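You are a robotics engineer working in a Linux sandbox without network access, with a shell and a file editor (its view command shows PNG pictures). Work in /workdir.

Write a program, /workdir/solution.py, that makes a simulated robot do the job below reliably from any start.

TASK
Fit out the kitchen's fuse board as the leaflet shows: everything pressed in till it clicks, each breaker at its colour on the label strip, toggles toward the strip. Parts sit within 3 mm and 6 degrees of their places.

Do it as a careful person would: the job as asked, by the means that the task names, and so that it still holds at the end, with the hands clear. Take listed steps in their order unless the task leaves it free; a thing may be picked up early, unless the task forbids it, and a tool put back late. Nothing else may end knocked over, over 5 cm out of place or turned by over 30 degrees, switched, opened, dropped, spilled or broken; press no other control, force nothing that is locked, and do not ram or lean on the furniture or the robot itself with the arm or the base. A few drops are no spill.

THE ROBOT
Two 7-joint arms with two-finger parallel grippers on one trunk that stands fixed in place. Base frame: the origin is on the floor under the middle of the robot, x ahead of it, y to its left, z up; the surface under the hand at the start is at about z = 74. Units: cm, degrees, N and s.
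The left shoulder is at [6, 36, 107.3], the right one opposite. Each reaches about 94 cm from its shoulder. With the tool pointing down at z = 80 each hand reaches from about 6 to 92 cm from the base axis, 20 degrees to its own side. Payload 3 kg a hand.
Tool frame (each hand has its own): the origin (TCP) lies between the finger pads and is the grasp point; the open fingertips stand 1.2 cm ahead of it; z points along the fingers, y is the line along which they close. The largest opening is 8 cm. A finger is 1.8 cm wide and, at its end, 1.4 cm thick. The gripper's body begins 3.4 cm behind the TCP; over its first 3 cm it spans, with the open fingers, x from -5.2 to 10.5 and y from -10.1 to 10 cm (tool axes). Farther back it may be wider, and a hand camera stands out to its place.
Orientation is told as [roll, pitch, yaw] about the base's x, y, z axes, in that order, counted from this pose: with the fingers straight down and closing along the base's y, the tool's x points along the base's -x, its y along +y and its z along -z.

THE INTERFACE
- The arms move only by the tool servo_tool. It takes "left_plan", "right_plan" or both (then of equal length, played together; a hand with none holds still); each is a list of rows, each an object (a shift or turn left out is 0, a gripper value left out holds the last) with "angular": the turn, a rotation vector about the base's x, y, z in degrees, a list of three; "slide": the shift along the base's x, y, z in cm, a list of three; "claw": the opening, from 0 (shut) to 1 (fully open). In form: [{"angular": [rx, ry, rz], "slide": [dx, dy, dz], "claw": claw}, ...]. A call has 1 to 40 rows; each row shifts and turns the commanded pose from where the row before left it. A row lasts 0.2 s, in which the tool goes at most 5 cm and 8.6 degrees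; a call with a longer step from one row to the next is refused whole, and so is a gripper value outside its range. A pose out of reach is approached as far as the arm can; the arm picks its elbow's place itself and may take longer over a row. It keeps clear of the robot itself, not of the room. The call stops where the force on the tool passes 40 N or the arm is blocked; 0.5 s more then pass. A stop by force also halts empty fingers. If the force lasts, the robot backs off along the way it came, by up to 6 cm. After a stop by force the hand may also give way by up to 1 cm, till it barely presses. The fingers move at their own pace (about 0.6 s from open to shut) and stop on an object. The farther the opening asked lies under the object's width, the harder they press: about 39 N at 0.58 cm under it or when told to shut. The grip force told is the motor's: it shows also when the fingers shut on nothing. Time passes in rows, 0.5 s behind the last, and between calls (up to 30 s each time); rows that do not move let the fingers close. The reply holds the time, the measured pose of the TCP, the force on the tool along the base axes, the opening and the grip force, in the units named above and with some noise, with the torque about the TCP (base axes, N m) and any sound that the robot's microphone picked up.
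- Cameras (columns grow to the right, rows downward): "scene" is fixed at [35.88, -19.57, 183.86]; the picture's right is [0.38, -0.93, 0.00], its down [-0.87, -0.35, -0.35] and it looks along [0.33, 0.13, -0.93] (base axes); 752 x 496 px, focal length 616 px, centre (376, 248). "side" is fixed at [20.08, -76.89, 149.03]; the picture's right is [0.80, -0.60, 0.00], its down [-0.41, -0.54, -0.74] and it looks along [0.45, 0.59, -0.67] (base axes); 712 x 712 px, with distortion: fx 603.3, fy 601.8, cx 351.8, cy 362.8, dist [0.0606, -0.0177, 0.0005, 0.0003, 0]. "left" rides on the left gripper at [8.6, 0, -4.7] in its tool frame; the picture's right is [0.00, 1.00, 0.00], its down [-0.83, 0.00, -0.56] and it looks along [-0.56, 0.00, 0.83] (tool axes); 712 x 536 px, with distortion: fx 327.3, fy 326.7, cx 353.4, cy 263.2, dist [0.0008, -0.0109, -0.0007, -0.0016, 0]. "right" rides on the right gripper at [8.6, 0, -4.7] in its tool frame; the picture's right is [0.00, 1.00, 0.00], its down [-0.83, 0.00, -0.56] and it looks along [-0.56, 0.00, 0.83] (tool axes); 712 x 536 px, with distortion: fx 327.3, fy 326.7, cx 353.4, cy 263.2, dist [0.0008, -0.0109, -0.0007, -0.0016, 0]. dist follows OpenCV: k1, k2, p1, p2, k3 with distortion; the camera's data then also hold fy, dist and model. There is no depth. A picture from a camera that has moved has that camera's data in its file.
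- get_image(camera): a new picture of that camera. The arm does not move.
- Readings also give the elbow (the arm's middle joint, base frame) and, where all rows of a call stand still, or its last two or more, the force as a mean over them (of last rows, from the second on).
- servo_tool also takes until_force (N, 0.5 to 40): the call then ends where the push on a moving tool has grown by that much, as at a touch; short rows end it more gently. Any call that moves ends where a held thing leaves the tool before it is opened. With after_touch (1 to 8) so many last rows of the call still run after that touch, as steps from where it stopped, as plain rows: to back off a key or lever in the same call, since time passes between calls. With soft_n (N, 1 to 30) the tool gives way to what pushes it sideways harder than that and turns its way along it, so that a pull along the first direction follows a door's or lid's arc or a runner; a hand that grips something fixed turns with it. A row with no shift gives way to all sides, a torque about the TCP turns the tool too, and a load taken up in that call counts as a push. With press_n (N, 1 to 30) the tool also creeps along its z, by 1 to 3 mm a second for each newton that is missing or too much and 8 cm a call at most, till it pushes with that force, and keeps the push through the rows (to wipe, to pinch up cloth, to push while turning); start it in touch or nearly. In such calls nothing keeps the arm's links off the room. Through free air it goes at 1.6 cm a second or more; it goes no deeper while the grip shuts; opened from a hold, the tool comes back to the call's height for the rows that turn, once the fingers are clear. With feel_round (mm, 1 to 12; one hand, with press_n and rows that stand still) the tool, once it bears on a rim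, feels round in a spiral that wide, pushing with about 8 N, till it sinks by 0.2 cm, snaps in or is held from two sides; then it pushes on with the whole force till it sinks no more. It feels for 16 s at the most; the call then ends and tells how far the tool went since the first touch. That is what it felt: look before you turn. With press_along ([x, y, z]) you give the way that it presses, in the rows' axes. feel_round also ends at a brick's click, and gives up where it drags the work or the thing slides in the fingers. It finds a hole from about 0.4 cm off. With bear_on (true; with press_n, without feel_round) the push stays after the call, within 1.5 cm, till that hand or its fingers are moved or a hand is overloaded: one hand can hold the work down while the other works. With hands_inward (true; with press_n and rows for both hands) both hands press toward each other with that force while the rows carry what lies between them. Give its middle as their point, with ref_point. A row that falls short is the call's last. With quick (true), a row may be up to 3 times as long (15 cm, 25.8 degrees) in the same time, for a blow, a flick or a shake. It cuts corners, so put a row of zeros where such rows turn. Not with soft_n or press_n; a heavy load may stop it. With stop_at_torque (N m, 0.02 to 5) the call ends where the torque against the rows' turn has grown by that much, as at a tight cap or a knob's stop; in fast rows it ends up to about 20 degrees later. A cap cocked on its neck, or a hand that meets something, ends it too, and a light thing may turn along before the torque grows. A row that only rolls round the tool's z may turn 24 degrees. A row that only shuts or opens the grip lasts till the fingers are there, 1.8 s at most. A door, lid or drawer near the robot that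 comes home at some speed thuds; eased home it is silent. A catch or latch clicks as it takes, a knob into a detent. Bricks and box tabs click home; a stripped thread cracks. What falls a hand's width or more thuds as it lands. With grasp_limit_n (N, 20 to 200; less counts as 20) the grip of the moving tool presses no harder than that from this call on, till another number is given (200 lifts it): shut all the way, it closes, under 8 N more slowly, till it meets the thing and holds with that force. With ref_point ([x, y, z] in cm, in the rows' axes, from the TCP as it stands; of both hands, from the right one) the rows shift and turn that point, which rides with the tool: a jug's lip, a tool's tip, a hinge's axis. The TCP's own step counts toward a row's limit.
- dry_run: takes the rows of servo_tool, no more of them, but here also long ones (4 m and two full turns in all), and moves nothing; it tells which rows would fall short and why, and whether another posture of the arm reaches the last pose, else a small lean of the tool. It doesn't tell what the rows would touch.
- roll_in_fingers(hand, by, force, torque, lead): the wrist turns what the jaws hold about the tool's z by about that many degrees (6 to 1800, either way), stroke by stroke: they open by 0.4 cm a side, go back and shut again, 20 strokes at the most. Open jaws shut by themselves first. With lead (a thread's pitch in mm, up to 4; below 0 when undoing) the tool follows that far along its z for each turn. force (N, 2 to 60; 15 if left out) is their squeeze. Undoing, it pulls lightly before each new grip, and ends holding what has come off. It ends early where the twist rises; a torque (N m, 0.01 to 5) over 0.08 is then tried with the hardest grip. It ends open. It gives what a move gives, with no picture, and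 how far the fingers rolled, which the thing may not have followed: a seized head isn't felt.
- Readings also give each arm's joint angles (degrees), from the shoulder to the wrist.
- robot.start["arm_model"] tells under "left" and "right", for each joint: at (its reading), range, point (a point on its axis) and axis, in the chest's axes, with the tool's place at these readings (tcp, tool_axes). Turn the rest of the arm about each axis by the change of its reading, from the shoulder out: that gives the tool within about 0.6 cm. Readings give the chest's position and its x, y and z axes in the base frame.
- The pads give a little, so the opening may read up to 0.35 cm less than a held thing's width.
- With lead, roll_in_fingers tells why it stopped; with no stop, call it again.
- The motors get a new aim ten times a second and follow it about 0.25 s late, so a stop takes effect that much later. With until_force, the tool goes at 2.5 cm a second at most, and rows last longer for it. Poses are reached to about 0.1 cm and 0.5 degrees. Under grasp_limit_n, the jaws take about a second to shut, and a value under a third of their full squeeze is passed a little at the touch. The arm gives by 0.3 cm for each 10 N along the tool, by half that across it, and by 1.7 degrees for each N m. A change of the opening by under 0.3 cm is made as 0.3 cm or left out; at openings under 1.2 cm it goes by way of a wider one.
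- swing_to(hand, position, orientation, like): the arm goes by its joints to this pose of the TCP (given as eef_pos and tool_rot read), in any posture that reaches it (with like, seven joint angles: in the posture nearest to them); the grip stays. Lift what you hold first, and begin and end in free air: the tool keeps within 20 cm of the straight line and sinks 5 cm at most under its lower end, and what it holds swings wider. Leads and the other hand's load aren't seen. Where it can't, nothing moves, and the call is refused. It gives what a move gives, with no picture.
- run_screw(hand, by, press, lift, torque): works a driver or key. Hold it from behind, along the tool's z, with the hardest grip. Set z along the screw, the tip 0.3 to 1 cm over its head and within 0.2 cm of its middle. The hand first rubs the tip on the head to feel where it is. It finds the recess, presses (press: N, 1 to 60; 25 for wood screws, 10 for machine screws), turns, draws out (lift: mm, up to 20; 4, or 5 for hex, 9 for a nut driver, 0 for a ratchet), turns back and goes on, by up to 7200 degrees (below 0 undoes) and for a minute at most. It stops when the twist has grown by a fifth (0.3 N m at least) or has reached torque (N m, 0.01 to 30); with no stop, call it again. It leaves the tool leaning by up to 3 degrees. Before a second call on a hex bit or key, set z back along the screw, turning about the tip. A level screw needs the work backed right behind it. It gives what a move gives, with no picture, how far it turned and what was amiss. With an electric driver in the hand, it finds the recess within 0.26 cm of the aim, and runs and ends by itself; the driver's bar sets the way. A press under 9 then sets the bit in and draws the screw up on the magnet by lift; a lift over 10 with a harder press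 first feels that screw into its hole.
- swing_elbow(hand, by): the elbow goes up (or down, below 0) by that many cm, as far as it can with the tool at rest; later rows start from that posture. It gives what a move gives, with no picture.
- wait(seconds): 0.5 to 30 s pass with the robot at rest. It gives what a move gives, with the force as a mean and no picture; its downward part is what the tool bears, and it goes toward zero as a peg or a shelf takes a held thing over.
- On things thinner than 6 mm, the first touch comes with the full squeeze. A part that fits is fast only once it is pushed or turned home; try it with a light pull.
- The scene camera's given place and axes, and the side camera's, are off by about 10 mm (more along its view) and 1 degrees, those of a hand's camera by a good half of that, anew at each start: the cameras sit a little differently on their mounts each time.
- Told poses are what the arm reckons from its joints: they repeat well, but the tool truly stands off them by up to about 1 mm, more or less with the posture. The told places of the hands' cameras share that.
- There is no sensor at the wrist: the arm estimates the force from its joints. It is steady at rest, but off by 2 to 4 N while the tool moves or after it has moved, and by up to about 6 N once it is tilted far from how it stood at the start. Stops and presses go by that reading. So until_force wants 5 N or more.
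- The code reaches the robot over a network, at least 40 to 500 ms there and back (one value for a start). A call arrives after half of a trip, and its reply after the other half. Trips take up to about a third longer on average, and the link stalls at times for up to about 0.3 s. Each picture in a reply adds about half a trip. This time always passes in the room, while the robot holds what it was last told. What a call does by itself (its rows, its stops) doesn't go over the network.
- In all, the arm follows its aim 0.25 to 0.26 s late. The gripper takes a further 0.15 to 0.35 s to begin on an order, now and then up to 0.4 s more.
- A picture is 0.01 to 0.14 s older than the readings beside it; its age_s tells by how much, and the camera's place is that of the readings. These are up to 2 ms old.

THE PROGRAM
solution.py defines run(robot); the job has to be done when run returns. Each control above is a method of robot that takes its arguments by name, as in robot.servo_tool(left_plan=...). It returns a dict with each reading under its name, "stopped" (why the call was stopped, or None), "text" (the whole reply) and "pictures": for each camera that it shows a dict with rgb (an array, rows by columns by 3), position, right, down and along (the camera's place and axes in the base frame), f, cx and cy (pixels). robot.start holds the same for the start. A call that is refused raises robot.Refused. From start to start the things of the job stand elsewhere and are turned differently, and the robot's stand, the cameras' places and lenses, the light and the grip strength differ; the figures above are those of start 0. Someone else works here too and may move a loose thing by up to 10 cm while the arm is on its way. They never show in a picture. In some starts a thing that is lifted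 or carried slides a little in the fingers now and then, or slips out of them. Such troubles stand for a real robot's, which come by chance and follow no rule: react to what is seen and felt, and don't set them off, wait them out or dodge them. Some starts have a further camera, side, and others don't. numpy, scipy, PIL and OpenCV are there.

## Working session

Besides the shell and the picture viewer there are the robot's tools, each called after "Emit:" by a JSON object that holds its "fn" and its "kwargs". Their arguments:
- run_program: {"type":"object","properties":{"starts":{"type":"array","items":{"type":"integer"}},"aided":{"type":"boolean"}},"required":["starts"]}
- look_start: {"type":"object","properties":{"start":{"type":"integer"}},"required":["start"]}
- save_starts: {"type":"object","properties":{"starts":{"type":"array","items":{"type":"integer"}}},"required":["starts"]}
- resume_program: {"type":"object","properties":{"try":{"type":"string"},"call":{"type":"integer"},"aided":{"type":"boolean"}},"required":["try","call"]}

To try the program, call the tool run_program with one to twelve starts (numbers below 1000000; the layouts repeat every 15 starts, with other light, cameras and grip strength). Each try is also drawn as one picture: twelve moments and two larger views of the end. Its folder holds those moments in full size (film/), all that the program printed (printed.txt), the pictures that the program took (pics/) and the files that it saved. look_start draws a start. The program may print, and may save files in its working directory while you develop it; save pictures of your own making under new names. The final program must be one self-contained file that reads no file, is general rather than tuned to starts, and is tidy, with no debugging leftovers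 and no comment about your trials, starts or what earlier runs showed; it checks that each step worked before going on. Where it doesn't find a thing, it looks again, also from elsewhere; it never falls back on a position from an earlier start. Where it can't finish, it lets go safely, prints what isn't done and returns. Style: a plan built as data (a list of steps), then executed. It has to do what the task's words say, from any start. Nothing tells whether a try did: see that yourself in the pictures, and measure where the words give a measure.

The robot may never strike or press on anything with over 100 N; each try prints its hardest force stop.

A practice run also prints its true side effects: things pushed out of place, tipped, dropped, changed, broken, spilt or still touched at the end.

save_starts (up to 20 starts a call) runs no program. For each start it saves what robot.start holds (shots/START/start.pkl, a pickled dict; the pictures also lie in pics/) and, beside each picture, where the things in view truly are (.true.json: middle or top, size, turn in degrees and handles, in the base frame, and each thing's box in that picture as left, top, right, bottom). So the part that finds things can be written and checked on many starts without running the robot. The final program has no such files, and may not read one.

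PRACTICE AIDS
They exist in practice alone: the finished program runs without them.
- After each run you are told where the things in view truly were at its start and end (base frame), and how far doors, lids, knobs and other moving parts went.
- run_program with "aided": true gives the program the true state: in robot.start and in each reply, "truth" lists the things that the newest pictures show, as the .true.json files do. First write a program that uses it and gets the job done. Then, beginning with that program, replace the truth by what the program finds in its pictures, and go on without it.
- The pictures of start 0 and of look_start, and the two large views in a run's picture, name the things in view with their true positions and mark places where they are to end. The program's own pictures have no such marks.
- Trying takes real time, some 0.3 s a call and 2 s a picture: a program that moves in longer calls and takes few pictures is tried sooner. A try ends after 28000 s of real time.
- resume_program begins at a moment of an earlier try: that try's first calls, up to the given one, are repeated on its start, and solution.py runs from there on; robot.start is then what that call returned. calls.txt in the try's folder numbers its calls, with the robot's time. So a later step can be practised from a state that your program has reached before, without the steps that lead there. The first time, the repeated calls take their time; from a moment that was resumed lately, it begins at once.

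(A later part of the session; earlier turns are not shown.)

```bash
cd /workdir && cat src/70_bench.py
```

```text
# ------------------------------------------------- what stands where, as seen

# Where each hand looks from: its aim's distance to its own side of the board, heading inward, height and tilt.
TOUR = ((33, -90, 32, 0), (33, 0, 32, 0), (33, 90, 32, 0),
        (4, 70, 26, 0), (0, 0, 26, 0), (0, -90, 26, 0), (0, -170, 26, 20))
BELOW_THE_TOP = Solids.of([(-1e3, 1e3, -1e3, 1e3, 0, TABLE_Z - 1)])
TALLEST_PART = Solids.of([(0, 200, -200, 200, TABLE_Z - 5, TABLE_Z + 7.3)])
# How a held part may have moved: across the pads, downward and swung about them. The slightest come first.
SLIDES = sorted(itertools.product((0, -0.7, 0.7), (0, -0.4, 0.4, 0.8, 1.2, 1.6), (0, -12, 12)),
                key=lambda slide: np.linalg.norm(np.divide(slide, (0.5, 1, 8))))


class Bench:
    """The board, the leaflet and the parts, kept up to date from the cameras."""

    def __init__(self, robot):
        self.robot, self.rng = robot, np.random.default_rng(0)
        self.arms = [Arm(robot, side) for side in ("right", "left")]
        self.board, self.table, self.leaflet = None, None, NOTHING
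        self.mounts, self.palettes = {}, {}
        self.loose, self.fitted = [], []

    @property
    def ground(self):
        return TABLE + BOARD.solids[:1].at(self.board)

    @property
    def fixed(self):
        return BOARD.solids[1:].at(self.board) + self.leaflet + solids_of(self.fitted)

    def things(self, *without):
        return self.fixed + solids_of(part for part in self.loose if part not in without)

    def make_room_for(self, arm):
        for other in self.arms:
            if other is not arm:
                other.retire()

    def look(self, arm):
        picture = self.robot.get_image(camera=arm.side)["pictures"][arm.side]
        view = View(arm.side, picture, hand_at(arm.pose, arm.reading("opening") + 0.6)[:6].grown(0.2))
        view.correct(self.mounts.get(arm.side, np.zeros(6)))
        return view

    def travel(self, arm, tool, carried=None, grip=None):
        """Brings the tool above a pose, at the least height that clears everything on the way."""
        obstacles = self.things(carried) + (TABLE if carried else TALLEST_PART)
        for height in np.arange(tool[2, 3] + 3, TABLE_Z + 36, 0.7):
            waypoints = raised(arm.pose, max(height - arm.pose[2, 3], 0)), raised(tool, height - tool[2, 3])
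            path = arm.path(*waypoints)
            moving = hand_at(path, FULL_OPENING, 0) + arm.forearm(path)
            if carried:
                moving += carried.shape.solids.grown(0.6).at(path @ np.linalg.inv(grip))
            if moving.gaps(obstacles, 1).min() >= 1:
                arm.go(*waypoints)
                return arm.raise_elbow()
        raise Trouble("there is no clear way")

    def look_from(self, arm, target, heading, height, tilt=0):
        """Takes a picture from high up, with the camera aimed at a point of the table."""
        tool = arm.aimed_at((*target[:2], TABLE_Z + 1), heading, height, tilt)
        self.make_room_for(arm)
        if arm.follow(arm.path(arm.pose, raised(arm.pose, max(tool[2, 3] - arm.pose[2, 3], 0)), tool)):
            raise Trouble("the hand met something on its way")
        arm.raise_elbow()
        return self.look(arm)

    def tour(self, turn=0):
        """Pictures of the board and of both its sides, from all round."""
        views = []
        for arm in self.arms:
            arm.open(FULL_OPENING)
            for aside, heading, height, tilt in TOUR:
                target = apply(self.board, (0, arm.outward * aside, 0))
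                views.append(self.look_from(arm, target, arm.outward * (heading + turn), height, tilt))
        return views

    def close_ups(self, point):
        """Pictures of a point from near by, from as many sides as the nearer arm can get to."""
        arm, views = min(self.arms, key=lambda arm: np.linalg.norm(point - arm.shoulder)), []
        azimuth = np.degrees(np.arctan2(*(point - arm.shoulder)[1::-1]))
        self.make_room_for(arm)
        for turn in (180, 90, 0, -90):
            with suppress(Trouble):
                self.travel(arm, raised(arm.aimed_at(point, azimuth - arm.outward * turn, 13), -3))
                views.append(self.look(arm))
        return views

    def overviews(self):
        """Pictures that may show the whole board: from the fixed cameras, then from each hand."""
        self.make_room_for(None)
        for camera in ("scene", "side"):
            if camera in self.robot.start["pictures"]:
                yield View(camera, self.robot.get_image(camera=camera)["pictures"][camera])
        for arm in self.arms:
            yield self.look_from(arm, (arm.shoulder[0] + 68, 12 * arm.outward), 0, 45)

    def place_board(self, views):
        """Places the board and calibrates the hands' cameras on it; returns whether both saw it well."""
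        sightings = {}
        for within in (4.8, 0):
            for view in sorted(views, key=lambda view: np.linalg.norm(view.eye - self.board[:3, 3])):
                seen = sight_board(view, self.board, min(within, 1.2) if view.camera in self.mounts else within)
                if seen is not None:
                    sightings[view] = seen
                    self.board, self.mounts = calibrate(sightings)
                    for other in views:
                        other.correct(self.mounts.get(other.camera, np.zeros(6)))
        return all(sum(view.camera == arm.side for view in sightings) >= 3 for arm in self.arms)

    def find_board(self):
        """Seeks the board from afar and then looks at it from all round. Returns the pictures taken."""
        for overview in self.overviews():
            self.board, self.mounts = match_board(overview), {}
            if self.board is not None:
                views = self.tour()
                if self.place_board(views):
                    return views
        raise Trouble("the board was not found")

    def evidence(self, views, parts=()):
        """The pictures, with the fixed things and these loose parts accounted for."""
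        evidence = [Evidence(view, self.palettes[view.camera]) for view in views]
        for seen in evidence:
            if self.table:
                seen.explain(self.table.top, [WOOD])
                seen.explain(BELOW_THE_TOP)
            seen.explain(BOARD.solids.at(self.board), BOARD.materials)
            seen.explain(BOARD_MARKINGS.at(self.board) + self.leaflet)
            for part in (*self.fitted, *parts):
                seen.explain(part.solids, part.shape.materials)
        return evidence

    def learn_room(self, views):
        """Finds the colours, the leaflet and the table in the first pictures."""
        self.palettes = {arm.side: learn_palette([view for view in views if view.camera == arm.side], self.board)
                         for arm in self.arms}
        self.leaflet = find_leaflet(self.evidence(views), self.board, self.rng).grown(0.25)
        self.table = find_table(self.evidence(views), self.board)

    def read_labels(self, views):
        """The labels of the strip, read again from near by if need be."""
        labels = read_strip(self.evidence(views), self.board)
        if not labels:
            views = [view for y in (-8, 8) for view in self.close_ups(apply(self.board, (STRIP_X, y, RIM)))]
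            labels = views and read_strip(self.evidence(views), self.board)
        if not labels:
            raise Trouble("the label strip could not be read")
        return labels

    def find_standing(self, kind, evidence):
        """The best match for a part that stands on the table."""
        blockers = self.things().grown(0.1)
        places = likely_places(kind, evidence, self.table.grid[None] + SHAPES[kind].anchor[2] * UP, 3)
        return max((fit_standing(kind, place, evidence, blockers, self.rng) for place in places),
                   key=lambda part: part.quality, default=None)

    def find_anyhow(self, kind, evidence):
        """Seeks a part that may lie anyhow, and looks closely at the likeliest places till it is found."""
        grid, blockers = self.table.grid, self.things().grown(0.1)
        relief = Relief(grid, self.ground + self.things())
        points = grid + (relief.under(grid) - TABLE_Z + np.arange(0.8, 6, 1.2)[:, None, None])[..., None] * UP
        guesses = [fit_anyhow(kind, place, evidence, blockers, self.rng, relief)
                   for place in likely_places(kind, evidence, points, 6)]
        if all(guess.quality < 0.6 for guess in guesses):
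            guesses.append(comb_board(kind, self.board, evidence, blockers, self.rng, relief))
        guesses.sort(key=lambda guess: -guess.quality)
        return next(filter(None, (self.inspect(guess, evidence) for guess in guesses[:3])), None)

    def inspect(self, guess, evidence=()):
        """The part as close-ups show it, lying anyhow near where it is thought to be; None if they don't."""
        evidence = [*self.evidence(self.close_ups(guess.centre), self.loose), *evidence]
        if not evidence:
            return None
        blockers, relief = self.things().grown(0.1), Relief(self.table.grid, self.ground + self.things())
        part = fit_anyhow(guess.kind, apply(guess.pose, guess.shape.anchor), evidence, blockers, self.rng, relief)
        same = settle(guess, best_views(evidence, guess.centre), blockers, FREE_SPREAD / 2)
        part = same if 0.85 * same.quality > part.quality else part
        return part if part.quality > (0.18 if part.sort == "module" else 0.4) else None

    def find_again(self, part, guess):
        """Sees how a part has come to lie that was pushed to about this pose."""
        self.loose.remove(part)
        found = self.inspect(Part(part.kind, guess))
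        self.loose.append(found or part)
        if not found:
            raise Trouble(f"the {part.kind} is not where it was pushed")

    def find_parts(self, views, kinds, untouched):
        """Confirms the standing parts and seeks the rest, the most colourful first. Returns the kinds not found."""
        evidence, known, self.loose = self.evidence(views), self.loose, []
        missing = sorted(kinds, key=lambda kind: (kind == "white module", kind in ("black module", "grommet")))

        def accept(part, enough):
            if part and part.quality > enough and part.kind in missing:
                missing.remove(part.kind)
                self.loose.append(part)
                for seen in evidence:
                    seen.explain(part.solids, part.shape.materials)

        for part in known:
            if part.standing:
                blockers = (self.fixed + solids_of(other for other in known if other is not part)).grown(0.1)
                accept(settle(part, best_views(evidence, part.centre), blockers, (0.3, 0.3, 0, 0, 0, 5)), 0.35)
        for kind in list(missing) if untouched else []:
            accept(self.find_standing(kind, evidence), 0.35)
        for kind in list(missing):
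            accept(self.find_anyhow(kind, evidence), 0)
        return missing

    def survey(self, kinds, first_views=None):
        """Finds the loose parts, looking again from other sides for any that is missing."""
        views = first_views or self.tour()
        if self.find_parts(views, kinds, untouched=bool(first_views)):
            self.find_parts(views + self.tour(turn=-30), kinds, untouched=False)

    def check_place(self, arm, part):
        """Refines where a part is by a look from just above it; returns whether it was seen there."""
        view, blockers, fits = self.look(arm), self.things(part), []
        spread = (0.4, 0.4, 0, 0, 0, 4) if part.standing else (0.25, 0.25, 0.25, 3, 3, 3)
        for shift in sorted(itertools.product((0, -0.7, 0.7), (0, -0.7, 0.7), [0]), key=np.linalg.norm):
            start = frame(shift) @ part.pose
            fits.append(refine(part.shape, start, [view], blockers, spread, (0.5, 0.35, 0.25, 0.15, 0.15)))
            if fits[-1][1] > 0.7:
                break
        pose, share = max(fits, key=lambda fit: fit[1])
        if share < 0.58:
            return False
        reverse = part.has_toggle and toggle_lead(Part(part.kind, pose), [view], blockers) < -0.15
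        part.pose = pose @ HALF_TURN if reverse else pose
        return True

    def check_hold(self, arm, view, part, grip):
        """The grip on a held part as the picture shows it. It takes a clearly better fit to believe in a slide."""
        tool, fits, wide = arm.pose, [], (0.35, 0.25, 0.15, 0.1, 0.1)
        for (shift, drop, swing), reaches in [((0, 0, 0), (0.12, 0.1, 0.1))] + [(slide, wide) for slide in SLIDES]:
            start = frame((shift, 0, 0) - drop * tool[2, :3] * (1, 0, 1), (0, swing, 0)) @ np.linalg.inv(grip)
            values, share = fit_outline(part.shape, [view], lambda v: tool @ frame(v[:3], v[3:]) @ start,
                                        (0.25, 0.05, 0.25, 0.7, 3, 0.7), reaches)
            held = frame(values[:3], values[3:]) @ start
            change = np.linalg.norm((held @ grip)[:3, 3]) + np.linalg.norm(turn_between(np.eye(4), held @ grip)) / 12
            fits.append((share - 0.04 * change - 0.16 * (change > 0.3), share, held))
            if len(fits) > 1 and max(fit[0] for fit in fits) > 0.76:
                break
        _, share, held = max(fits, key=lambda fit: fit[0])
        if share < 0.5:
            raise Trouble(f"the {part.kind} is not held as it was taken")
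        return np.linalg.inv(held)

    def check_seat(self, view, seat, blockers):
        """The seat as this picture shows the board around it."""
        values, _ = fit_outline(BOARD, [view], lambda v: nudged(self.board, v, seat[:3, 3]),
                                (0.1, 0.1, 0.04, 0.1, 0.1, 0.15), (0.3, 0.2, 0.15, 0.1), blockers)
        return nudged(seat, values)
```

```bash
cd /workdir && cat src/60_grasp.py
```

```text
# --------------------------------------------------------- choosing a grip

TABLE = Solids.of([(0, 200, -200, 200, TABLE_Z - 5, TABLE_Z)])
EXTRA_MOVE = 6.0
CLEARING = 2 * EXTRA_MOVE  # the cost of putting a neighbour aside
LAST_RESORT = 10 * EXTRA_MOVE  # the cost of sliding a part about
# For a part that has fallen over: the turns that it can rest at, each with the leans from which it tips into that.
TURNING_OVER = {"grommet": {(0, 0, 0): [(0, 20, 0)], (0, 90, 0): [(0, 102, 0)]},
                "bar": {(0, 0, 0): [(0, 15, 0), (0, -15, 0)], (0, 90, 0): [(0, 110, 0)], (0, -90, 0): [(0, -110, 0)]},
                "module": {turn: [] for turn in ((0, 0, 0), (90, 0, 0), (-90, 0, 0), (0, 90, 0), (0, -90, 0))}}


def grips_on(axis, span):
    """Tool poses that close along one axis of a box from all round it, the fingertips just inside its far faces."""
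    box, closing = Solids.of(span), np.eye(3)[axis]
    start = np.eye(4)
    start[:3, 1:3] = np.c_[closing, UP if axis < 2 else (0, 1, 0)]
    start[:3, 0] = np.cross(start[:3, 1], start[:3, 2])
    tools = frame(turn=np.outer(np.arange(0, 360, 5), closing)) @ start @ np.array([[np.eye(4)], [HALF_TURN]])
    across, along = tools[..., :3, 0], tools[..., :3, 2]
    depth = box.half - 1.2 * abs(along) - 0.9 * abs(across)
    tools[..., :3, 3] = box.mid + np.sign(along) * depth * (abs(along) > 0.45)
    return tools.reshape(-1, 4, 4)


def handles_of(kind):
    """Where the pads can bear on a part, as rows of closing axis, box and how much less it is liked."""
    if kind == "grommet":
        return [(1, (-1.3, 1.3, -1.49, 1.49, 0.87, 1.45), 0.5), (1, (-0.9, 0.9, -1.49, 1.49, 0.3, 1.45), 0)]
    if kind.endswith("bar"):
        return ([(1, (-x, x, -3.5, 3.5, z, 1.9), cost) for x, z, cost in ((1.3, 0.3, 0), (0.5, 0.3, 1), (1.3, 0.85, 2))]
                + [(0, (-0.7, 0.7, y - 1.3, y + 1.3, z, 1.9), cost + abs(y))
                   for y in (-2.5, -1.2, 0, 1.2, 2.5) for z, cost in ((0.3, 0.5), (0.85, 2))]
                + [(2, (-0.5, 0.5, -1.3, 1.3, 0, 2.5), 2)])
    side = SHAPES[kind].solids.half[0, 1]
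    inner = (0.2 - side, side - 0.2)
    return ([(0, (-2.25, 2.25, -1.7, 1.1, 4.8, 6.6), 0), (0, (-2.25, 2.25, *inner, 4.8, 6.6), 0.5),
             (2, (-0.4, 1.6, *inner, 0.4, 6.6), 2)]
            + [(1, (-1.3, 1.3, -side, side, z, 6.6), cost) for z, cost in ((3.4, 0.3), (4.6, 1))]
            + [(1, (x - 1.3, x + 1.3, -side, side, 0.4, 3.4), 2) for x in (-2.3, 2.3)]
            + [(2, (x - 1.0, x + 1.0, *inner, 0, 4.62), 3) for x in (-3.4, 3.4)])


class Grips:
    """The ways to hold one kind of part, as tool poses in its frame by turn and grip.

    A grommet can be held at any turn. A bar can be taken by opposite corners, or askew across
    its sides, since the closing jaws then straighten it."""

    def __init__(self, kind):
        found = []
        for axis, span, cost in handles_of(kind):
            tools, width = grips_on(axis, span), span[2 * axis + 1] - span[2 * axis]
            gaps = hand_at(tools, width + 1.0).gaps(SHAPES[kind].solids, 1).reshape(len(tools), -1)
            clear = (gaps > np.where(FINGER_SIDES, 0.1, 0.4)).all(1)
            found += [(tool, width, cost) for tool in tools[clear]]
        found += [(frame(turn=(0, 0, turn)) @ tool, 7.05, cost + 6) for tool, width, cost in found
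                  if kind.endswith("bar") and width > 6 for turn in (-15, 15)]
        tools, self.widths, costs = map(np.array, zip(*found))
        spins = np.arange(0, 360, 15 if kind == "grommet" else 360)
        self.skews = np.array((0, -15, 15, -30, 30, -45, 45) if kind.endswith("bar") else 0 * spins, float)[:, None]
        self.tools = frame(turn=spins[:, None, None] * UP) @ tools
        skews, off_centre = abs(self.skews), np.hypot(*tools[:, :2, 3].T)
        self.openings = np.minimum(self.widths + 1.6 + 3 * np.tan(np.radians(skews)), FULL_OPENING)
        self.costs = np.where(skews > np.select([self.widths > 2.8, abs(tools[:, 1, 3]) > 1.8], [0, 30], 45), np.inf,
                              costs + 3 * (skews > 0) + (skews / 12) ** 2)
        # Pressing home wants a push through the part's middle, and the camera above the part.
        slant, by_corners = tilt_of(tools) - (20 if kind == "grommet" else 10), abs(tools[:, :3, 1]).max(1) < 0.99
        self.pressing = 10 * np.maximum(off_centre - 1, 0) + (np.maximum(slant, 0) / 4) ** 2 + 100 * by_corners

    def at(self, pose, askew=False):
        """The tool poses on a part at a pose; those askew, which come last, only if asked for."""
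        skews = self.skews if askew else self.skews[self.skews[:, 0] == 0]
        tools = pose @ self.tools
        return nudged(tools, skews[..., None] * (0, 0, 0, 0, 0, 1), tools[..., :3, 3])


GRIPS = {kind: Grips(kind) for kind in SHAPES}


@dataclass
class Move:
    """One arm brings a part to a goal, to "seat" it, to "park" it on the table, to "drag" it or to "rake" with it.

    A rake starts at its goal and sweeps the catch along."""
    purpose: str
    arm: Arm
    part: Part
    goal: np.ndarray
    cost: float
    approach: np.ndarray
    grip: np.ndarray
    opening: float = 0.0
    width: float = 0.0
    choice: int = 0
    catch: Part = None
    sweep: np.ndarray = None

    @property
    def ends(self):
        """The tool's poses as it takes the part and as it leaves it."""
        return self.part.pose @ self.approach, self.goal @ self.grip


def by_tool(values):
    """Sums up values of an arm's solids for each of the tool poses that they stand for."""
    hands, forearms = np.split(values, [len(values) // (len(HAND) + 1) * len(HAND)])
    return hands.reshape(-1, len(HAND)).sum(1) + forearms


def crowding(body, obstacles):
    """The cost of an arm's nearness to obstacles at each tool pose; inf where they would touch."""
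    gaps = body.gaps(obstacles, 0.9)
    return by_tool(np.where(gaps < 0.15, np.inf, (0.9 - gaps) ** 2))


def pushed(part, pusher, sweep):
    """The poses that a part slides and turns through on the table while solids sweep into it."""
    poses, step = [part.pose], sweep / 30
    inertia = np.var(apply(part.pose, part.shape.hull)[:, :2], axis=0).sum()
    for count in range(1, 31):
        points, centre = apply(poses[-1], part.shape.hull), apply(poses[-1], part.shape.centre)
        touched = points[pusher.contains(points - count * step)]
        if len(touched):
            lever = (touched.mean(0) - centre) * (1, 1, 0)
            turn = np.cross(lever, step) / (inertia + lever @ lever)
            poses.append(nudged(poses[-1], (*step - np.cross(turn, lever), *np.degrees(turn)), centre))
    return np.array(poses)


@dataclass
class Planner:
    """Chooses the next move among the things as they stand, shunning pairs of (arm, tool pose) that failed."""
    arms: list
    table: Table
    ground: Solids
    fixed: Solids
    parts: list
    shunned: list

    def obstacles(self, part):
        return self.fixed + solids_of(other for other in self.parts if other is not part)

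    def pinning(self, *parts):
        """The planner for which these parts have to stay where they are."""
        return replace(self, fixed=self.fixed + solids_of(parts), parts=[p for p in self.parts if p not in parts])

    def rate(self, part, tools, openings, widths):
        """The cost of each of a row of tool poses for each arm, with that of clearing neighbours out of the way."""
        costs = np.array([arm.strain(tools) for arm in self.arms])
        for arm, arm_costs in zip(self.arms, costs):
            live = np.isfinite(arm_costs)
            body = arm.solids(tools[live], openings[live], widths[live])
            arm_costs[live] += np.where(by_tool(body.gaps(self.ground, 0.1) < 0.08), np.inf, crowding(body, self.fixed))
            for other in self.parts:
                if other is not part:
                    arm_costs[live] += np.minimum(crowding(body, other.solids), CLEARING)
        for arm, failed in self.shunned:
            unlike = np.linalg.norm((tools - failed)[:, :3] * (1, 1, 1, 0.1), axis=(1, 2))
            costs[self.arms.index(arm)] += EXTRA_MOVE * np.maximum(1.5 - 2 * unlike, 0)
        return costs

    def ease(self, part, pose, askew=False, wanted=True):
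        """The cost of holding a part at a pose, by arm, turn and grip."""
        grips = GRIPS[part.kind]
        tools = grips.at(pose, askew)
        own, openings, widths = np.broadcast_arrays(grips.costs[:len(tools)], grips.openings[:len(tools)], grips.widths)
        live = np.isfinite(own) & wanted & (tools[..., 2, 2] < -0.4) & (abs(tools[..., 2, 1]) < 0.7)
        costs = np.full((len(self.arms), *live.shape), np.inf, np.float32)
        costs[:, live] = self.rate(part, tools[live], openings[live], widths[live]) + own[live] / 2
        return costs

    def taking(self, part):
        return self.ease(part, part.pose, askew=True)

    def able(self, costs):
        return [arm for arm, arm_costs in zip(self.arms, costs) if arm_costs.min() <= costs.min() + EXTRA_MOVE]

    def spots(self, part, obstacles, arm_sets, count, ample=9):
        """Roomy places on the table within easy reach of one arm of each set, and what each costs."""
        points = self.table.grid[::3, ::3]
        points = points[self.table.margin(points) > 4]
        margin = self.table.margin(points)
        room = Solids.of([(0, 0, 0, 0, 0, 7)]).at(frame(points)).gaps(obstacles, ample)
        distance = np.linalg.norm(points - part.centre, axis=1)
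        costs = (ample - room) ** 2 / 16 + np.maximum(ample - margin, 0) ** 2 / 8 + distance / 25
        reach = [np.min([np.hypot(*(points - arm.shoulder).T[:2]) for arm in arms], 0) for arms in arm_sets]
        merit, chosen = costs + (np.maximum(np.array(reach) - 85 + ample, 0) ** 2).sum(0) / 2, []
        merit[room < 2] = np.inf
        for _ in range(count):
            chosen.append(merit.argmin())
            merit[np.linalg.norm(points - points[chosen[-1]], axis=1) < 4] = np.inf
        return list(zip(points[chosen], costs[chosen]))

    def stops(self, part, ends, keep_clear=NOTHING):
        """Poses on the table that suit the grips used at the ends, with the costs of leaving and of retaking there."""
        obstacles, arm_sets = self.obstacles(part) + keep_clear, [self.able(costs) for costs in ends]
        among = self.pinning(*(other for other in self.parts if other is not part))
        wanted = np.full(len(GRIPS[part.kind].widths), not part.standing)
        for costs in ends:
            wanted[np.argsort(costs.min((0, 1)))[:25]] = True
        if part.standing:
            rests, spots = {(0, 0, 0): []}, self.spots(part, obstacles, arm_sets, 10)
        else:
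            rests, spots = TURNING_OVER[part.sort], self.spots(part, obstacles, arm_sets, 3)
            spots += [spot for arms in arm_sets for spot in self.spots(part, obstacles, [arms], 3, ample=13)]
        stops, yaws = [], range(0, 360, 360 if part.standing and part.kind == "grommet" else 30)
        distinct = {tuple(point): cost for point, cost in spots}
        for (point, cost), yaw, (rest, leans) in itertools.product(distinct.items(), yaws, rests.items()):
            poses = flat(0, 0, yaw) @ frame(turn=[rest, *leans])
            poses = on_table(part.shape, frame(point - poses[:, :3, :3] @ part.shape.centre) @ poses)
            if part.shape.solids.at(poses).gaps(obstacles, 1).min() >= 1:
                resting, *leaning = (among.ease(part, pose, wanted=wanted) + cost / 2 for pose in poses)
                stops.append((poses[0], resting, resting))
                stops += [(pose, leaving + 2, resting) for pose, leaving in zip(poses[1:], leaning)]
        return stops

    def cheapest(self, part, taking, goals, seat=None):
        """The best move, given the cost of taking the part and pairs of (pose, cost of leaving it there)."""
        grips = GRIPS[part.kind]
        totals = np.array([costs.min(1) for _, costs in goals]) + taking.min(1)
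        goal, arm, choice = np.unravel_index(totals.argmin(), totals.shape)
        pose, leaving = goals[goal]
        here, there = ((costs[arm, :, choice].argmin(), choice) for costs in (taking, leaving))
        return Move("seat" if pose is seat else "park", self.arms[arm], part, pose, totals.min(),
                    np.linalg.inv(part.pose) @ grips.at(part.pose, askew=True)[here], grips.at(np.eye(4))[there],
                    grips.openings[here], grips.widths[choice], choice)

    def put_aside(self, part, taking, keep_clear=NOTHING):
        """The move that brings a part to a roomy place on the table."""
        goals = [(pose, leaving) for pose, leaving, _ in self.stops(part, [taking], keep_clear)]
        return self.cheapest(part, taking, goals or [(part.pose, taking[:, :1] + np.inf)])

    def refuge(self, move):
        """The move that puts down a part which is held and cannot go on."""
        holding = np.full((len(self.arms), *GRIPS[move.part.kind].costs.shape), np.inf)
        holding[self.arms.index(move.arm), 0, move.choice] = 0
        return self.put_aside(move.part, holding)

    def detour(self, part, taking, seating, seat):
        """The first move of the easiest way to a seat by stops on the table."""
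        goals, stops = [(seat, seating)], self.stops(part, [taking, seating])
        for _ in range(4):
            onward = np.min([costs.min(1) for _, costs in goals], 0)
            goals[1:] = [(pose, leaving + (retaking.min(1) + onward).min() + EXTRA_MOVE)
                         for pose, leaving, retaking in stops]
        return self.cheapest(part, taking, goals, seat)

    def hardship(self, part, pose):
        """How few and how awkward the ways are to take a part at a pose, and how far out it lies."""
        distance = min(np.hypot(*(apply(pose, part.shape.centre) - arm.shoulder)[:2]) for arm in self.arms)
        return 3 * max(distance - 86, 0) - 3 * np.log(np.exp(-self.ease(part, pose, askew=True) / 3.0).sum() + 1e-30)

    def prospect(self, part, way, limit):
        """The hardship after a part has slid through these poses; inf if it can't, or gains nothing on the limit."""
        free = part.shape.solids.grown(-0.2).at(way).gaps(self.obstacles(part), 0).min() >= 0
        if free and self.table.margin(apply(way[-1], part.shape.centre)) > 4:
            hardship = self.hardship(part, way[-1])
            if hardship < limit - 1:
                return hardship
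        return np.inf

    def drags(self, part):
        """Moves that slide a part, under the shut fingertips, to where it is easier to take."""
        tops = apply(part.pose, part.shape.skin[:, 0])
        slimness = np.ptp(tops[:, 2]) / np.ptp(part.shape.hull, axis=0)
        tops = tops[tops[:, 2] > tops[:, 2].max() - 0.1]
        tops = np.r_[tops[::len(tops) // 12 + 1], [tops.mean(0)]][:, None, None]
        tilts = np.arange(-45, 46, 15)[:, None, None]
        tools = tool_at((0, 0, 0), np.arange(0, 360, 15)) @ frame(turn=tilts * (0, 1, 0))
        tips = (tools[..., :3, :3] @ (np.sign(tilts) * (-0.9, 0, 0) + (0, 0, 1.2))[..., None])[..., 0]
        tools = (frame(tops - tips) @ tools).reshape(-1, 4, 4)
        shut, now = np.zeros(len(tools)), self.hardship(part, part.pose)
        touching = self.rate(part, tools, shut, shut) + np.linalg.norm((tools[:, :3, 3] - part.centre)[:, :2], axis=1)
        if touching.min() == np.inf:
            return
        for length, angle in itertools.product((2.5, 5, 7.5), np.radians(np.arange(0, 360, 15))):
            ahead = np.array([np.cos(angle), np.sin(angle), 0])
            way = frame(np.linspace(0.5, length, 10)[:, None] * ahead)
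            then = self.prospect(part, way @ part.pose, now)
            if then < np.inf:
                tipping = max((slimness * abs(ahead @ part.pose[:3, :3])).max() - 0.6, 0)
                costs = touching + self.rate(part, way[-1] @ tools, shut, shut) / 2 + then + length / 2 + 40 * tipping
                arm, touch = np.unravel_index(costs.argmin(), costs.shape)
                grip, cost = np.linalg.inv(part.pose) @ tools[touch], costs.min() + LAST_RESORT
                yield Move("drag", self.arms[arm], part, way[-1] @ part.pose, cost, grip, grip)

    def rakes(self, catch, module):
        """Moves that set a module behind a part which the fingers can't get at, and push it on with its side."""
        others = self.pinning(*(part for part in self.parts if part not in (catch, module)))
        before, after = others.pinning(catch), replace(others, parts=[])
        taking, now = self.pinning(catch).taking(module), self.hardship(catch, catch.pose)
        length, width, _ = module.shape.solids.half[1]
        for yaw, side, end, overlap in itertools.product(range(0, 360, 15), (-1, 1), (-1, 1), (1.5, 3, 5)):
            turned = flat(0, 0, yaw, TABLE_Z + 0.4)
            along, across, _ = (apply(catch.pose, catch.shape.hull) @ turned[:3, :3] * (end, side, 1)).T
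            tip = along.min() + overlap
            start = turned @ frame((end * (tip - length), side * (across[along < tip + 0.8].min() - 0.8 - width), 0))
            setting = before.ease(module, start)
            for sweep in np.outer((4, 7), side * turned[:3, 1]) if setting.min() < np.inf else []:
                swept = module.shape.solids.at(frame(np.linspace(0, 1, 5)[:, None] * sweep) @ start)
                if swept.gaps(after.fixed, 0.5).min() >= 0.5:
                    way = pushed(catch, module.shape.solids.at(start), sweep)
                    costs = setting + after.ease(module, frame(sweep) @ start) / 2 + self.prospect(catch, way, now)
                    move = self.cheapest(module, taking, [(start, costs + LAST_RESORT)])
                    yield replace(move, purpose="rake", catch=catch, sweep=sweep)

    def easiest(self, parts, seat):
        """The first move of the easiest way to bring one of these parts to a seat, if its neighbours gave way."""
        ways = [(part, self.taking(part), 1.5 * self.ease(part, seat) + GRIPS[part.kind].pressing) for part in parts]
        moves = [self.cheapest(part, taking, [(seat, seating)], seat) for part, taking, seating in ways]
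        for part, taking, seating in sorted(ways, key=lambda way: way[1].min()):
            if min(move.cost for move in moves) > max(2 * EXTRA_MOVE, taking.min()):
                moves.append(self.detour(part, taking, seating, seat))
        if min(move.cost for move in moves) > 12 * EXTRA_MOVE:
            for part in parts:
                moves += self.drags(part)
                modules = [other for other in self.parts if other.sort == "module" and other.standing and other is not part]
                for module in sorted(modules, key=lambda module: np.linalg.norm(module.centre - part.centre))[:3]:
                    moves += self.rakes(part, module)
        return min(moves, key=lambda move: move.cost)

    def first_of(self, choose, keep_clear=NOTHING):
        """The move that choose(planner) gives, or one that takes a neighbour out of its way; None if there is none."""
        move = choose(self)
        if not np.isfinite(move.cost):
            return None
        body = move.arm.solids(np.array(move.ends), move.opening, move.width)
        blockers = [p for p in self.parts if p is not move.part and crowding(body, p.solids).max() >= CLEARING]
        if not blockers:
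            return move
        blocker = min(blockers, key=lambda part: self.pinning(move.part).taking(part).min())
        zone = keep_clear + body.grown(1.0)
        return (self.pinning(move.part).first_of(lambda rest: rest.put_aside(blocker, rest.taking(blocker), zone), zone)
                or self.pinning(blocker).first_of(choose, keep_clear))

    def next_move(self, kind, seat):
        """The next move toward seating a part of this kind, or None. One that fell on the board goes first."""
        parts = [part for part in self.parts if part.kind == kind]
        parts = [part for part in parts if part.solids.corners()[:, 2].min() > TABLE_Z + 1] or parts
        return self.first_of(lambda rest: rest.easiest([part for part in parts if part in rest.parts], seat))
```

```bash
cd /workdir && cat src/80_job.py src/50_arm.py
```

```text
# ----------------------------------------------------------------- the job

BAR_COLOURS = ("green", "blue", "blue")  # from left to right, as the leaflet shows them


@dataclass
class Step:
    """A kind of part to be pressed into a seat, which is a pose in the board's frame."""
    kind: str
    seat: np.ndarray
    place: str


def make_plan(labels):
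    """The leaflet's steps in its order: grommets, bars, then the modules from left to right."""
    rows = list(zip(ROW_YS, ("left", "middle", "right"), BAR_COLOURS))
    return ([Step("grommet", frame((HOLE_X, y, FLOOR - 0.75)), f"{name} hole") for y, name, _ in rows]
            + [Step(f"{colour} bar", frame((RIB_X, y, FLOOR)), f"{name} rib") for y, name, colour in rows]
            + [Step(f"{colour} module", frame((RAIL_X, y, FLOOR + 0.2)), f"label {number} of the strip")
               for number, (colour, y) in enumerate(labels, 1)])


class Fitter:
    """Carries out steps: takes parts, brings them over and presses them home."""

    def __init__(self, bench):
        self.bench, self.shunned, self.doubted = bench, [], []

    @property
    def planner(self):
        bench = self.bench
        return Planner(bench.arms, bench.table, bench.ground, bench.fixed, bench.loose, self.shunned)

    def choose(self, step):
        """The easiest next move toward a step that the arm can really make."""
        bench = self.bench
        if all(part.kind != step.kind for part in bench.loose):
            raise Trouble(f"no {step.kind} was found")
        for _ in range(8):
            move = self.planner.next_move(step.kind, bench.board @ step.seat)
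            if not move:
                break
            bench.make_room_for(move.arm)
            taking, leaving = move.ends
            way = raised(taking, 10), taking, raised(taking, 10), raised(leaving, 10), leaving
            if move.arm.can_follow(*way):
                return move
            self.shunned.append((move.arm, leaving if move.arm.can_follow(*way[:3]) else taking))
        raise Trouble(f"no grip on the {step.kind} was found")

    def reach(self, move):
        """Brings the open hand over the part and looks at it; returns whether the move still suits its pose."""
        arm, part, planned = move.arm, move.part, move.part.pose
        arm.open(move.opening)
        self.bench.travel(arm, part.pose @ move.approach)
        if not self.bench.check_place(arm, part) and all(np.linalg.norm(part.centre - p) > 0.5 for p in self.doubted):
            self.doubted.append(part.centre)
            raise Trouble(f"the {part.kind} is not where it was seen")
        return np.linalg.norm((part.pose - planned)[:3] * (4, 4, 4, 1)) < 0.8

    def take(self, move):
        arm, part = move.arm, move.part
        tool = part.pose @ move.approach
        arm.go(raised(tool, arm.pose[2, 3] - tool[2, 3]), within=0.15)
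        if arm.lower(tool, stride=0.5):
            raise Trouble(f"the hand met something on its way down to the {part.kind}")
        arm.go(tool, within=0.15, until_force=8)
        arm.open(0)
        part.pose = arm.pose @ np.linalg.inv(move.grip)
        if abs(arm.reading("opening") - move.width) > 0.45:
            raise Trouble(f"the fingers did not close on the {part.kind} as they should")
        arm.open(arm.reading("opening") - 0.3)  # jaws that drive on would shoot a slipping part away

    def drag(self, move):
        arm, (start, end) = move.arm, move.ends
        arm.go(raised(start, arm.pose[2, 3] - start[2, 3]), within=0.15)
        if arm.lower(raised(start, 0.6), stride=0.5) or not arm.lower(raised(start, -0.8)):
            raise Trouble(f"the fingertips did not meet the top of the {move.part.kind}")
        arm.drag((end - start)[:3, 3] * (1, 1, 0))
        arm.lift()
        self.bench.find_again(move.part, move.goal)

    def sight(self, move):
        """Measures the hold and the goal in one picture; returns the goal."""
        if not move.arm.holding:
            raise Trouble("the part left the fingers")
        bench = self.bench
        view = bench.look(move.arm)
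        move.grip = bench.check_hold(move.arm, view, move.part, move.grip)
        if move.purpose != "seat":
            return move.goal
        held = move.part.shape.solids.at(move.arm.pose @ np.linalg.inv(move.grip))
        return bench.check_seat(view, move.goal, (solids_of(bench.fitted + bench.loose) + held).grown(0.2))

    def set_down(self, move):
        arm = move.arm
        self.bench.travel(arm, move.goal @ move.grip, move.part, move.grip)
        tool = self.sight(move) @ move.grip
        arm.go(raised(tool, arm.pose[2, 3] - tool[2, 3]))
        if not (arm.lower(raised(tool, 0.6), stride=0.5) or arm.lower(raised(tool, -0.8))):
            raise Trouble(f"the {move.part.kind} did not meet the table")
        arm.open(move.width + 1.6)
        arm.lift()
        move.part.pose = come_to_rest(move.part.shape, move.goal)

    def rake(self, move):
        """Sweeps the catch along with the held module, and puts that back where it stood."""
        arm, catch, origin = move.arm, move.catch, move.part.pose
        self.bench.travel(arm, move.goal @ move.grip, move.part, move.grip)
        start = self.sight(move) @ move.grip
        arm.go(raised(start, arm.pose[2, 3] - start[2, 3]), within=0.15)
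        if arm.lower(start, stride=0.5):
            raise Trouble(f"the {move.part.kind} met something on its way down behind the {catch.kind}")
        arm.lower(frame(move.sweep) @ start, stride=0.4)
        catch.pose = pushed(catch, move.part.shape.solids.at(move.goal), move.sweep)[-1]
        arm.go(frame(-0.5 * unit(move.sweep)) @ arm.pose)
        self.set_down(replace(move, goal=origin))
        self.bench.find_again(catch, catch.pose)

    def push_on_top(self, move):
        """Lets go of a part that sits in its seat, and presses on its top with the shut fingertips."""
        arm, top = move.arm, apply(move.goal, move.part.shape.hull[:, 2].max() * UP)
        arm.open(move.width + 1.6)
        arm.lift()
        arm.open(0)
        tips = apply(arm.pose, [(x, 0, 1.2) for x in (-0.9, 0.9)])
        tool = frame(top - tips[tips[:, 2].argmin()]) @ arm.pose
        arm.go(raised(tool, 1.5), within=0.15, until_force=12)
        arm.lower(raised(tool, -0.3))
        arm.press()

    def press_home(self, move):
        arm, is_module = move.arm, move.part.sort == "module"
        aside, hover = frame((0, -0.4 * is_module, 0)), 2.8 if is_module else 1.5
        self.bench.travel(arm, move.goal @ aside @ move.grip, move.part, move.grip)
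        tool = self.sight(move) @ aside @ move.grip
        arm.go(raised(tool, arm.pose[2, 3] - tool[2, 3]), within=0.15)
        arm.lower(raised(tool, hover), stride=0.5)
        for _ in range(3):
            tool = self.sight(move) @ frame((0, -0.03 * is_module, 0)) @ move.grip
            arm.clicked = False
            arm.go(raised(tool, hover), within=0.05, until_force=12)
            arm.lower(raised(tool, -0.1))
            if arm.pose[2, 3] - tool[2, 3] > 0.3:
                arm.feel()
            miss = arm.pose[:3, 3] - tool[:3, 3]
            if miss[2] < 0.45 and np.hypot(*miss[:2]) < 0.6:
                arm.press()
                if not arm.clicked and move.part.kind == "grommet":
                    self.push_on_top(move)
            if arm.clicked:
                arm.open(move.width + 1.6 if arm.holding else 0)
                arm.lift()
                self.bench.loose.remove(move.part)
                self.bench.fitted.append(Part(move.part.kind, move.goal))
                return
            arm.lift()
            if not arm.holding:
                break
        raise Trouble(f"the {move.part.kind} did not click")

    def let_go(self, move):
        """Puts a part that is still held down on a free place of the table, and gets the hand clear."""
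        arm = move.arm
        if arm.holding and np.linalg.norm((arm.pose - move.ends[0])[:3, 3]) > 1:
            with suppress(Trouble):
                self.bench.travel(arm, self.planner.refuge(move).ends[1], move.part, move.grip)
            with suppress(Trouble):
                if arm.holding:
                    arm.lower(raised(arm.pose, TABLE_Z - arm.pose[2, 3]), stride=0.4)
        arm.open(max(move.width + 1.6, arm.reading("opening")))
        with suppress(Trouble):
            arm.go(raised(arm.pose, max(TABLE_Z + 14 - arm.pose[2, 3], 0)))

    def carry_out(self, step, kinds):
        """Makes moves till the step's part is home. After any trouble, the parts of these kinds are sought anew."""
        actions = {"seat": self.press_home, "park": self.set_down, "drag": self.drag, "rake": self.rake}
        troubles, self.shunned, self.doubted = 0, [], []
        for _ in range(20):
            move = None
            try:
                move = self.choose(step)
                if not self.reach(move):
                    continue
                if move.purpose != "drag":
                    self.take(move)
                actions[move.purpose](move)
                if move.purpose == "seat":
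                    return
            except Trouble as trouble:
                troubles += 1 if move else 3
                if move:
                    self.shunned += [(move.arm, tool) for tool in move.ends[:1 if move.purpose == "seat" else 2]]
                    self.let_go(move)
                    self.bench.loose.remove(move.part)
                if troubles > 8:
                    raise
                print(f"{step.place}: {trouble}; looking again.")
                self.bench.survey(kinds)
        raise Trouble("too many moves were needed")


def run(robot):
    bench, plan = Bench(robot), None
    try:
        views = bench.find_board()
        bench.learn_room(views)
        plan = make_plan(bench.read_labels(views))
        bench.survey([step.kind for step in plan], views)
        fitter = Fitter(bench)
        while plan:
            fitter.carry_out(plan[0], [step.kind for step in plan])
            plan.pop(0)
        print("All parts clicked home.")
    except Trouble as trouble:
        undone = "; ".join(f"{step.kind} at {step.place}" for step in plan) if plan else "everything"
        print(f"Stopped: {trouble}. Not fitted: {undone}.")
    with suppress(Trouble):
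        bench.make_room_for(None)

# -------------------------------------------------------------------- arms

DOWN = np.diag([-1.0, 1.0, -1.0, 1.0])
FULL_OPENING = 8.0
FULL_STRETCH = 71.8  # from the shoulder to the middle of the wrist
RESTING_JOINTS = [-38, -17, 0, 143, 0, 54, -38]
CAMERA_IN_TOOL = np.array([8.6, 0, -4.7])
GAZE_IN_TOOL = np.array([-0.44, 0, 0.9])
FOREARM = Solids.of([(-3.5, 19, -11.5, 11.5, -5, 5)])


class Trouble(Exception):
    """A step did not go as it should."""


def tool_at(position, heading=0.0, lean=(0, 0, 0)):
    """The tool pointing down, turned to a heading and then leant by a level rotation vector."""
    return frame(position, lean) @ frame(turn=np.multiply.outer(heading, UP)) @ DOWN


def tilt_of(tools):
    return np.degrees(np.arccos(np.clip(-tools[..., 2, 2], -1, 1)))


class Arm:
    """What one arm can reach, and its moves."""

    def __init__(self, robot, side):
        self.robot, self.side, self.state = robot, side, robot.start
        self.shoulder = np.add(robot.start["chest position"], robot.start["arm_model"][side]["point"][0])
        self.outward = np.sign(self.shoulder[1])
        self.rest = tool_at(self.shoulder + (34, 27 * self.outward, -4))
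        self.clicked = False

    def reading(self, name):
        return self.state[f"{self.side}_{name}"]

    @property
    def pose(self):
        turn = Rotation.from_euler("xyz", self.reading("tool_rot"), degrees=True).as_rotvec(degrees=True)
        return frame(self.reading("eef_pos"), turn) @ DOWN

    def wrist(self, tools):
        """The wrist's middle as seen from the shoulder, and the axis that it bends about."""
        along = tools[..., :3, 2]
        flange = tools[..., :3, 3] - 20.7 * along - self.shoulder
        hinge = unit(np.cross(along, flange))
        return flange - 8.8 * np.cross(hinge, along), hinge

    def stretch(self, tools):
        return np.linalg.norm(self.wrist(tools)[0], axis=-1)

    def forearm(self, tools):
        wrist, hinge = self.wrist(tools)
        poses = frame(self.shoulder + wrist)
        poses[..., :3, :3] = np.stack([-unit(wrist), hinge, np.cross(hinge, unit(wrist))], -1)
        return FOREARM.at(poses)

    def solids(self, tools, opening, closing_to):
        """The hand at each of a row of tool poses, with some room round its body, and then the forearms."""
        hands = hand_at(tools, opening, closing_to)
        return hands.grown(np.tile(0.2 * (FINGER_SIDES == 0), len(tools))[:, None]) + self.forearm(tools)

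    def aimed_at(self, target, heading, height, tilt=0):
        """The tool's pose, as far as it is in reach, that aims the camera at a point from this much higher."""
        tool = tool_at((0, 0, 0), heading) @ frame(turn=(0, tilt, 0))
        gaze = tool[:3, :3] @ GAZE_IN_TOOL
        tool[:3, 3] = target + gaze * height / gaze[2] - tool[:3, :3] @ CAMERA_IN_TOOL
        return self.drawn_in(tool, 70)

    def bearing(self, tools):
        """The tools' lean, their heading on the turn that the last joint allows, and that joint's twist."""
        along, place = tools[..., :3, 2], tools[..., :3, 3] - self.shoulder
        lean = unit(np.cross(along, UP)) * tilt_of(tools)[..., None]
        level = frame(turn=-lean) @ tools @ DOWN
        heading = np.degrees(np.arctan2(level[..., 1, 0], level[..., 0, 0]))
        azimuth = np.degrees(np.arctan2(place[..., 1], place[..., 0]))
        twist = (self.outward * (azimuth - heading) + 135) % 360 - 180
        return lean, azimuth - self.outward * (twist + 45), twist

    def strain(self, tools):
        """How awkward each tool pose is for this arm; inf if out of its reach."""
        tilt, stretch, twist = tilt_of(tools), self.stretch(tools), self.bearing(tools)[2]
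        strain = (tilt / 30) ** 2 + np.exp(1.4 * np.minimum(stretch - 70.3, 2)) + (twist / 150) ** 8
        strain += (np.maximum(50 - stretch, 0) * tilt / 150) ** 2
        return np.where((tilt < 62) & (stretch < FULL_STRETCH) & (abs(twist) < 158), strain, np.inf)

    def drawn_in(self, tools, stretch):
        """The tool poses, shifted toward the shoulder where they would stretch the arm farther than this."""
        for _ in range(6):
            excess = np.maximum(self.stretch(tools) - stretch, 0)[..., None]
            tools = frame(excess * unit((self.shoulder - tools[..., :3, 3]) * (1, 1, 0))) @ tools
        return tools

    def path(self, *waypoints):
        """Poses about a row apart through the waypoints, turning the way that the wrist can."""
        poses = [waypoints[0][None]]
        for ends in map(np.array, zip(waypoints, waypoints[1:])):
            lean, heading, _ = self.bearing(ends)
            start, end = np.c_[ends[:, :3, 3], heading, lean]
            count = max(np.linalg.norm((end - start)[:3]) / 3.5, np.linalg.norm((end - start)[3:]) / 7)
            steps = np.linspace(start, end, int(count) + 2)[1:]
            tools = tool_at(steps[:, :3], steps[:, 3], steps[:, 4:])
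            poses.append(self.drawn_in(tools, max(70.5, *self.stretch(ends))))
        return np.concatenate(poses)

    def can_follow(self, *waypoints):
        """Asks the robot whether the tool can go on from where it is through the waypoints."""
        poses = self.path(self.pose, *waypoints)
        poses = poses[np.linspace(0, len(poses) - 1, min(len(poses), 40)).round().astype(int)]
        rows = [{"slide": (b[:3, 3] - a[:3, 3]).tolist(), "angular": turn_between(a, b).tolist()}
                for a, b in zip(poses, poses[1:])]
        try:
            return "fall short" not in self.robot.dry_run(**{f"{self.side}_plan": rows})["text"]
        except self.robot.Refused:
            return False

    def play(self, rows, **options):
        """Runs the rows; returns why they were stopped, or None."""
        for first in range(0, len(rows), 40):
            try:
                self.state = self.robot.servo_tool(**{f"{self.side}_plan": rows[first:first + 40]}, **options)
            except self.robot.Refused as refusal:
                raise Trouble(f"a move was refused ({refusal})") from refusal
            if "snap" in self.state["text"]:
                self.clicked = True
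            elif "left the tool" in (self.state["stopped"] or ""):
                raise Trouble("the part left the fingers")
            if self.state["stopped"]:
                break
        return self.state["stopped"]

    def follow(self, poses, stride=4.5, **options):
        rows = []
        for a, b in zip(poses, poses[1:]):
            slide, turn = b[:3, 3] - a[:3, 3], turn_between(a, b)
            count = int(max(np.linalg.norm(slide) / stride, np.linalg.norm(turn) / 8)) + 1
            rows += [{"slide": (slide / count).tolist(), "angular": (turn / count).tolist()}] * count
        return self.play(rows + [{}], **options)

    def go(self, *waypoints, within=0.4, **options):
        """Moves through the waypoints, and on till the tool is this near the last."""
        for remaining in (waypoints, waypoints[-1:], waypoints[-1:]):
            if self.follow(self.path(self.pose, *remaining), **options):
                raise Trouble("the hand met something on its way")
            miss = np.linalg.norm(self.pose[:3, 3] - waypoints[-1][:3, 3])
            miss = max(miss, np.linalg.norm(turn_between(self.pose, waypoints[-1])) / 6)
            if miss < within:
                return
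        if miss > within + 0.3:
            raise Trouble("the arm did not get there")

    def raise_elbow(self):
        """Takes back the sideways drift of the elbow that long moves leave."""
        if abs(self.reading("joint angles")[2]) > 15:
            with suppress(self.robot.Refused):
                self.state = self.robot.swing_elbow(hand=self.side, by=20)

    def retire(self):
        """Goes out of the way, and into a plain posture."""
        if np.linalg.norm(self.pose[:3, 3] - self.rest[:3, 3]) > 2:
            self.go(raised(self.pose, max(TABLE_Z + 22 - self.pose[2, 3], 0)), self.rest, within=2)
        if abs(self.reading("joint angles")[2]) > 35:
            with suppress(self.robot.Refused):
                self.state = self.robot.swing_to(hand=self.side, position=self.rest[:3, 3].tolist(),
                                                 orientation=[0, 0, 0], like=RESTING_JOINTS)

    def lower(self, tool, stride=0.25):
        """Goes slowly down toward a pose till it touches something; returns whether it did."""
        return bool(self.follow(np.array([self.pose, tool]), stride, until_force=6))

    def lift(self):
        """Rises clear in one row, which also takes back the give of a press."""
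        self.play([{"slide": [0, 0, 4.5]}, {}])

    def feel(self):
        """Feels round, bearing lightly on a rim, till the held part sinks."""
        self.play([{}] * 3, press_n=8, press_along=[0, 0, -1], feel_round=3)

    def press(self):
        """Presses straight down with a firm grip, yielding sideways, and then harder if nothing has clicked."""
        self.open(0)
        self.play([{}] * 10, press_n=30, press_along=[0, 0, -1], soft_n=3)
        if not self.clicked:
            self.play([{"slide": [0, 0, -0.2]}] * 4 + [{}])

    def drag(self, shift):
        """Bears lightly on what is under the fingertips and draws it along."""
        count = int(np.linalg.norm(shift) / 0.3) + 1
        self.play([{}] * 3 + [{"slide": (shift / count).tolist()}] * count + [{}], press_n=8, press_along=[0, 0, -1])

    def open(self, opening):
        """Sets the fingers this far apart; 0 grips."""
        self.play([{"claw": min(opening / FULL_OPENING, 1.0)}, {}, {}])

    @property
    def holding(self):
        return self.reading("finger_force") > 10 and self.reading("opening") > 0.4
```

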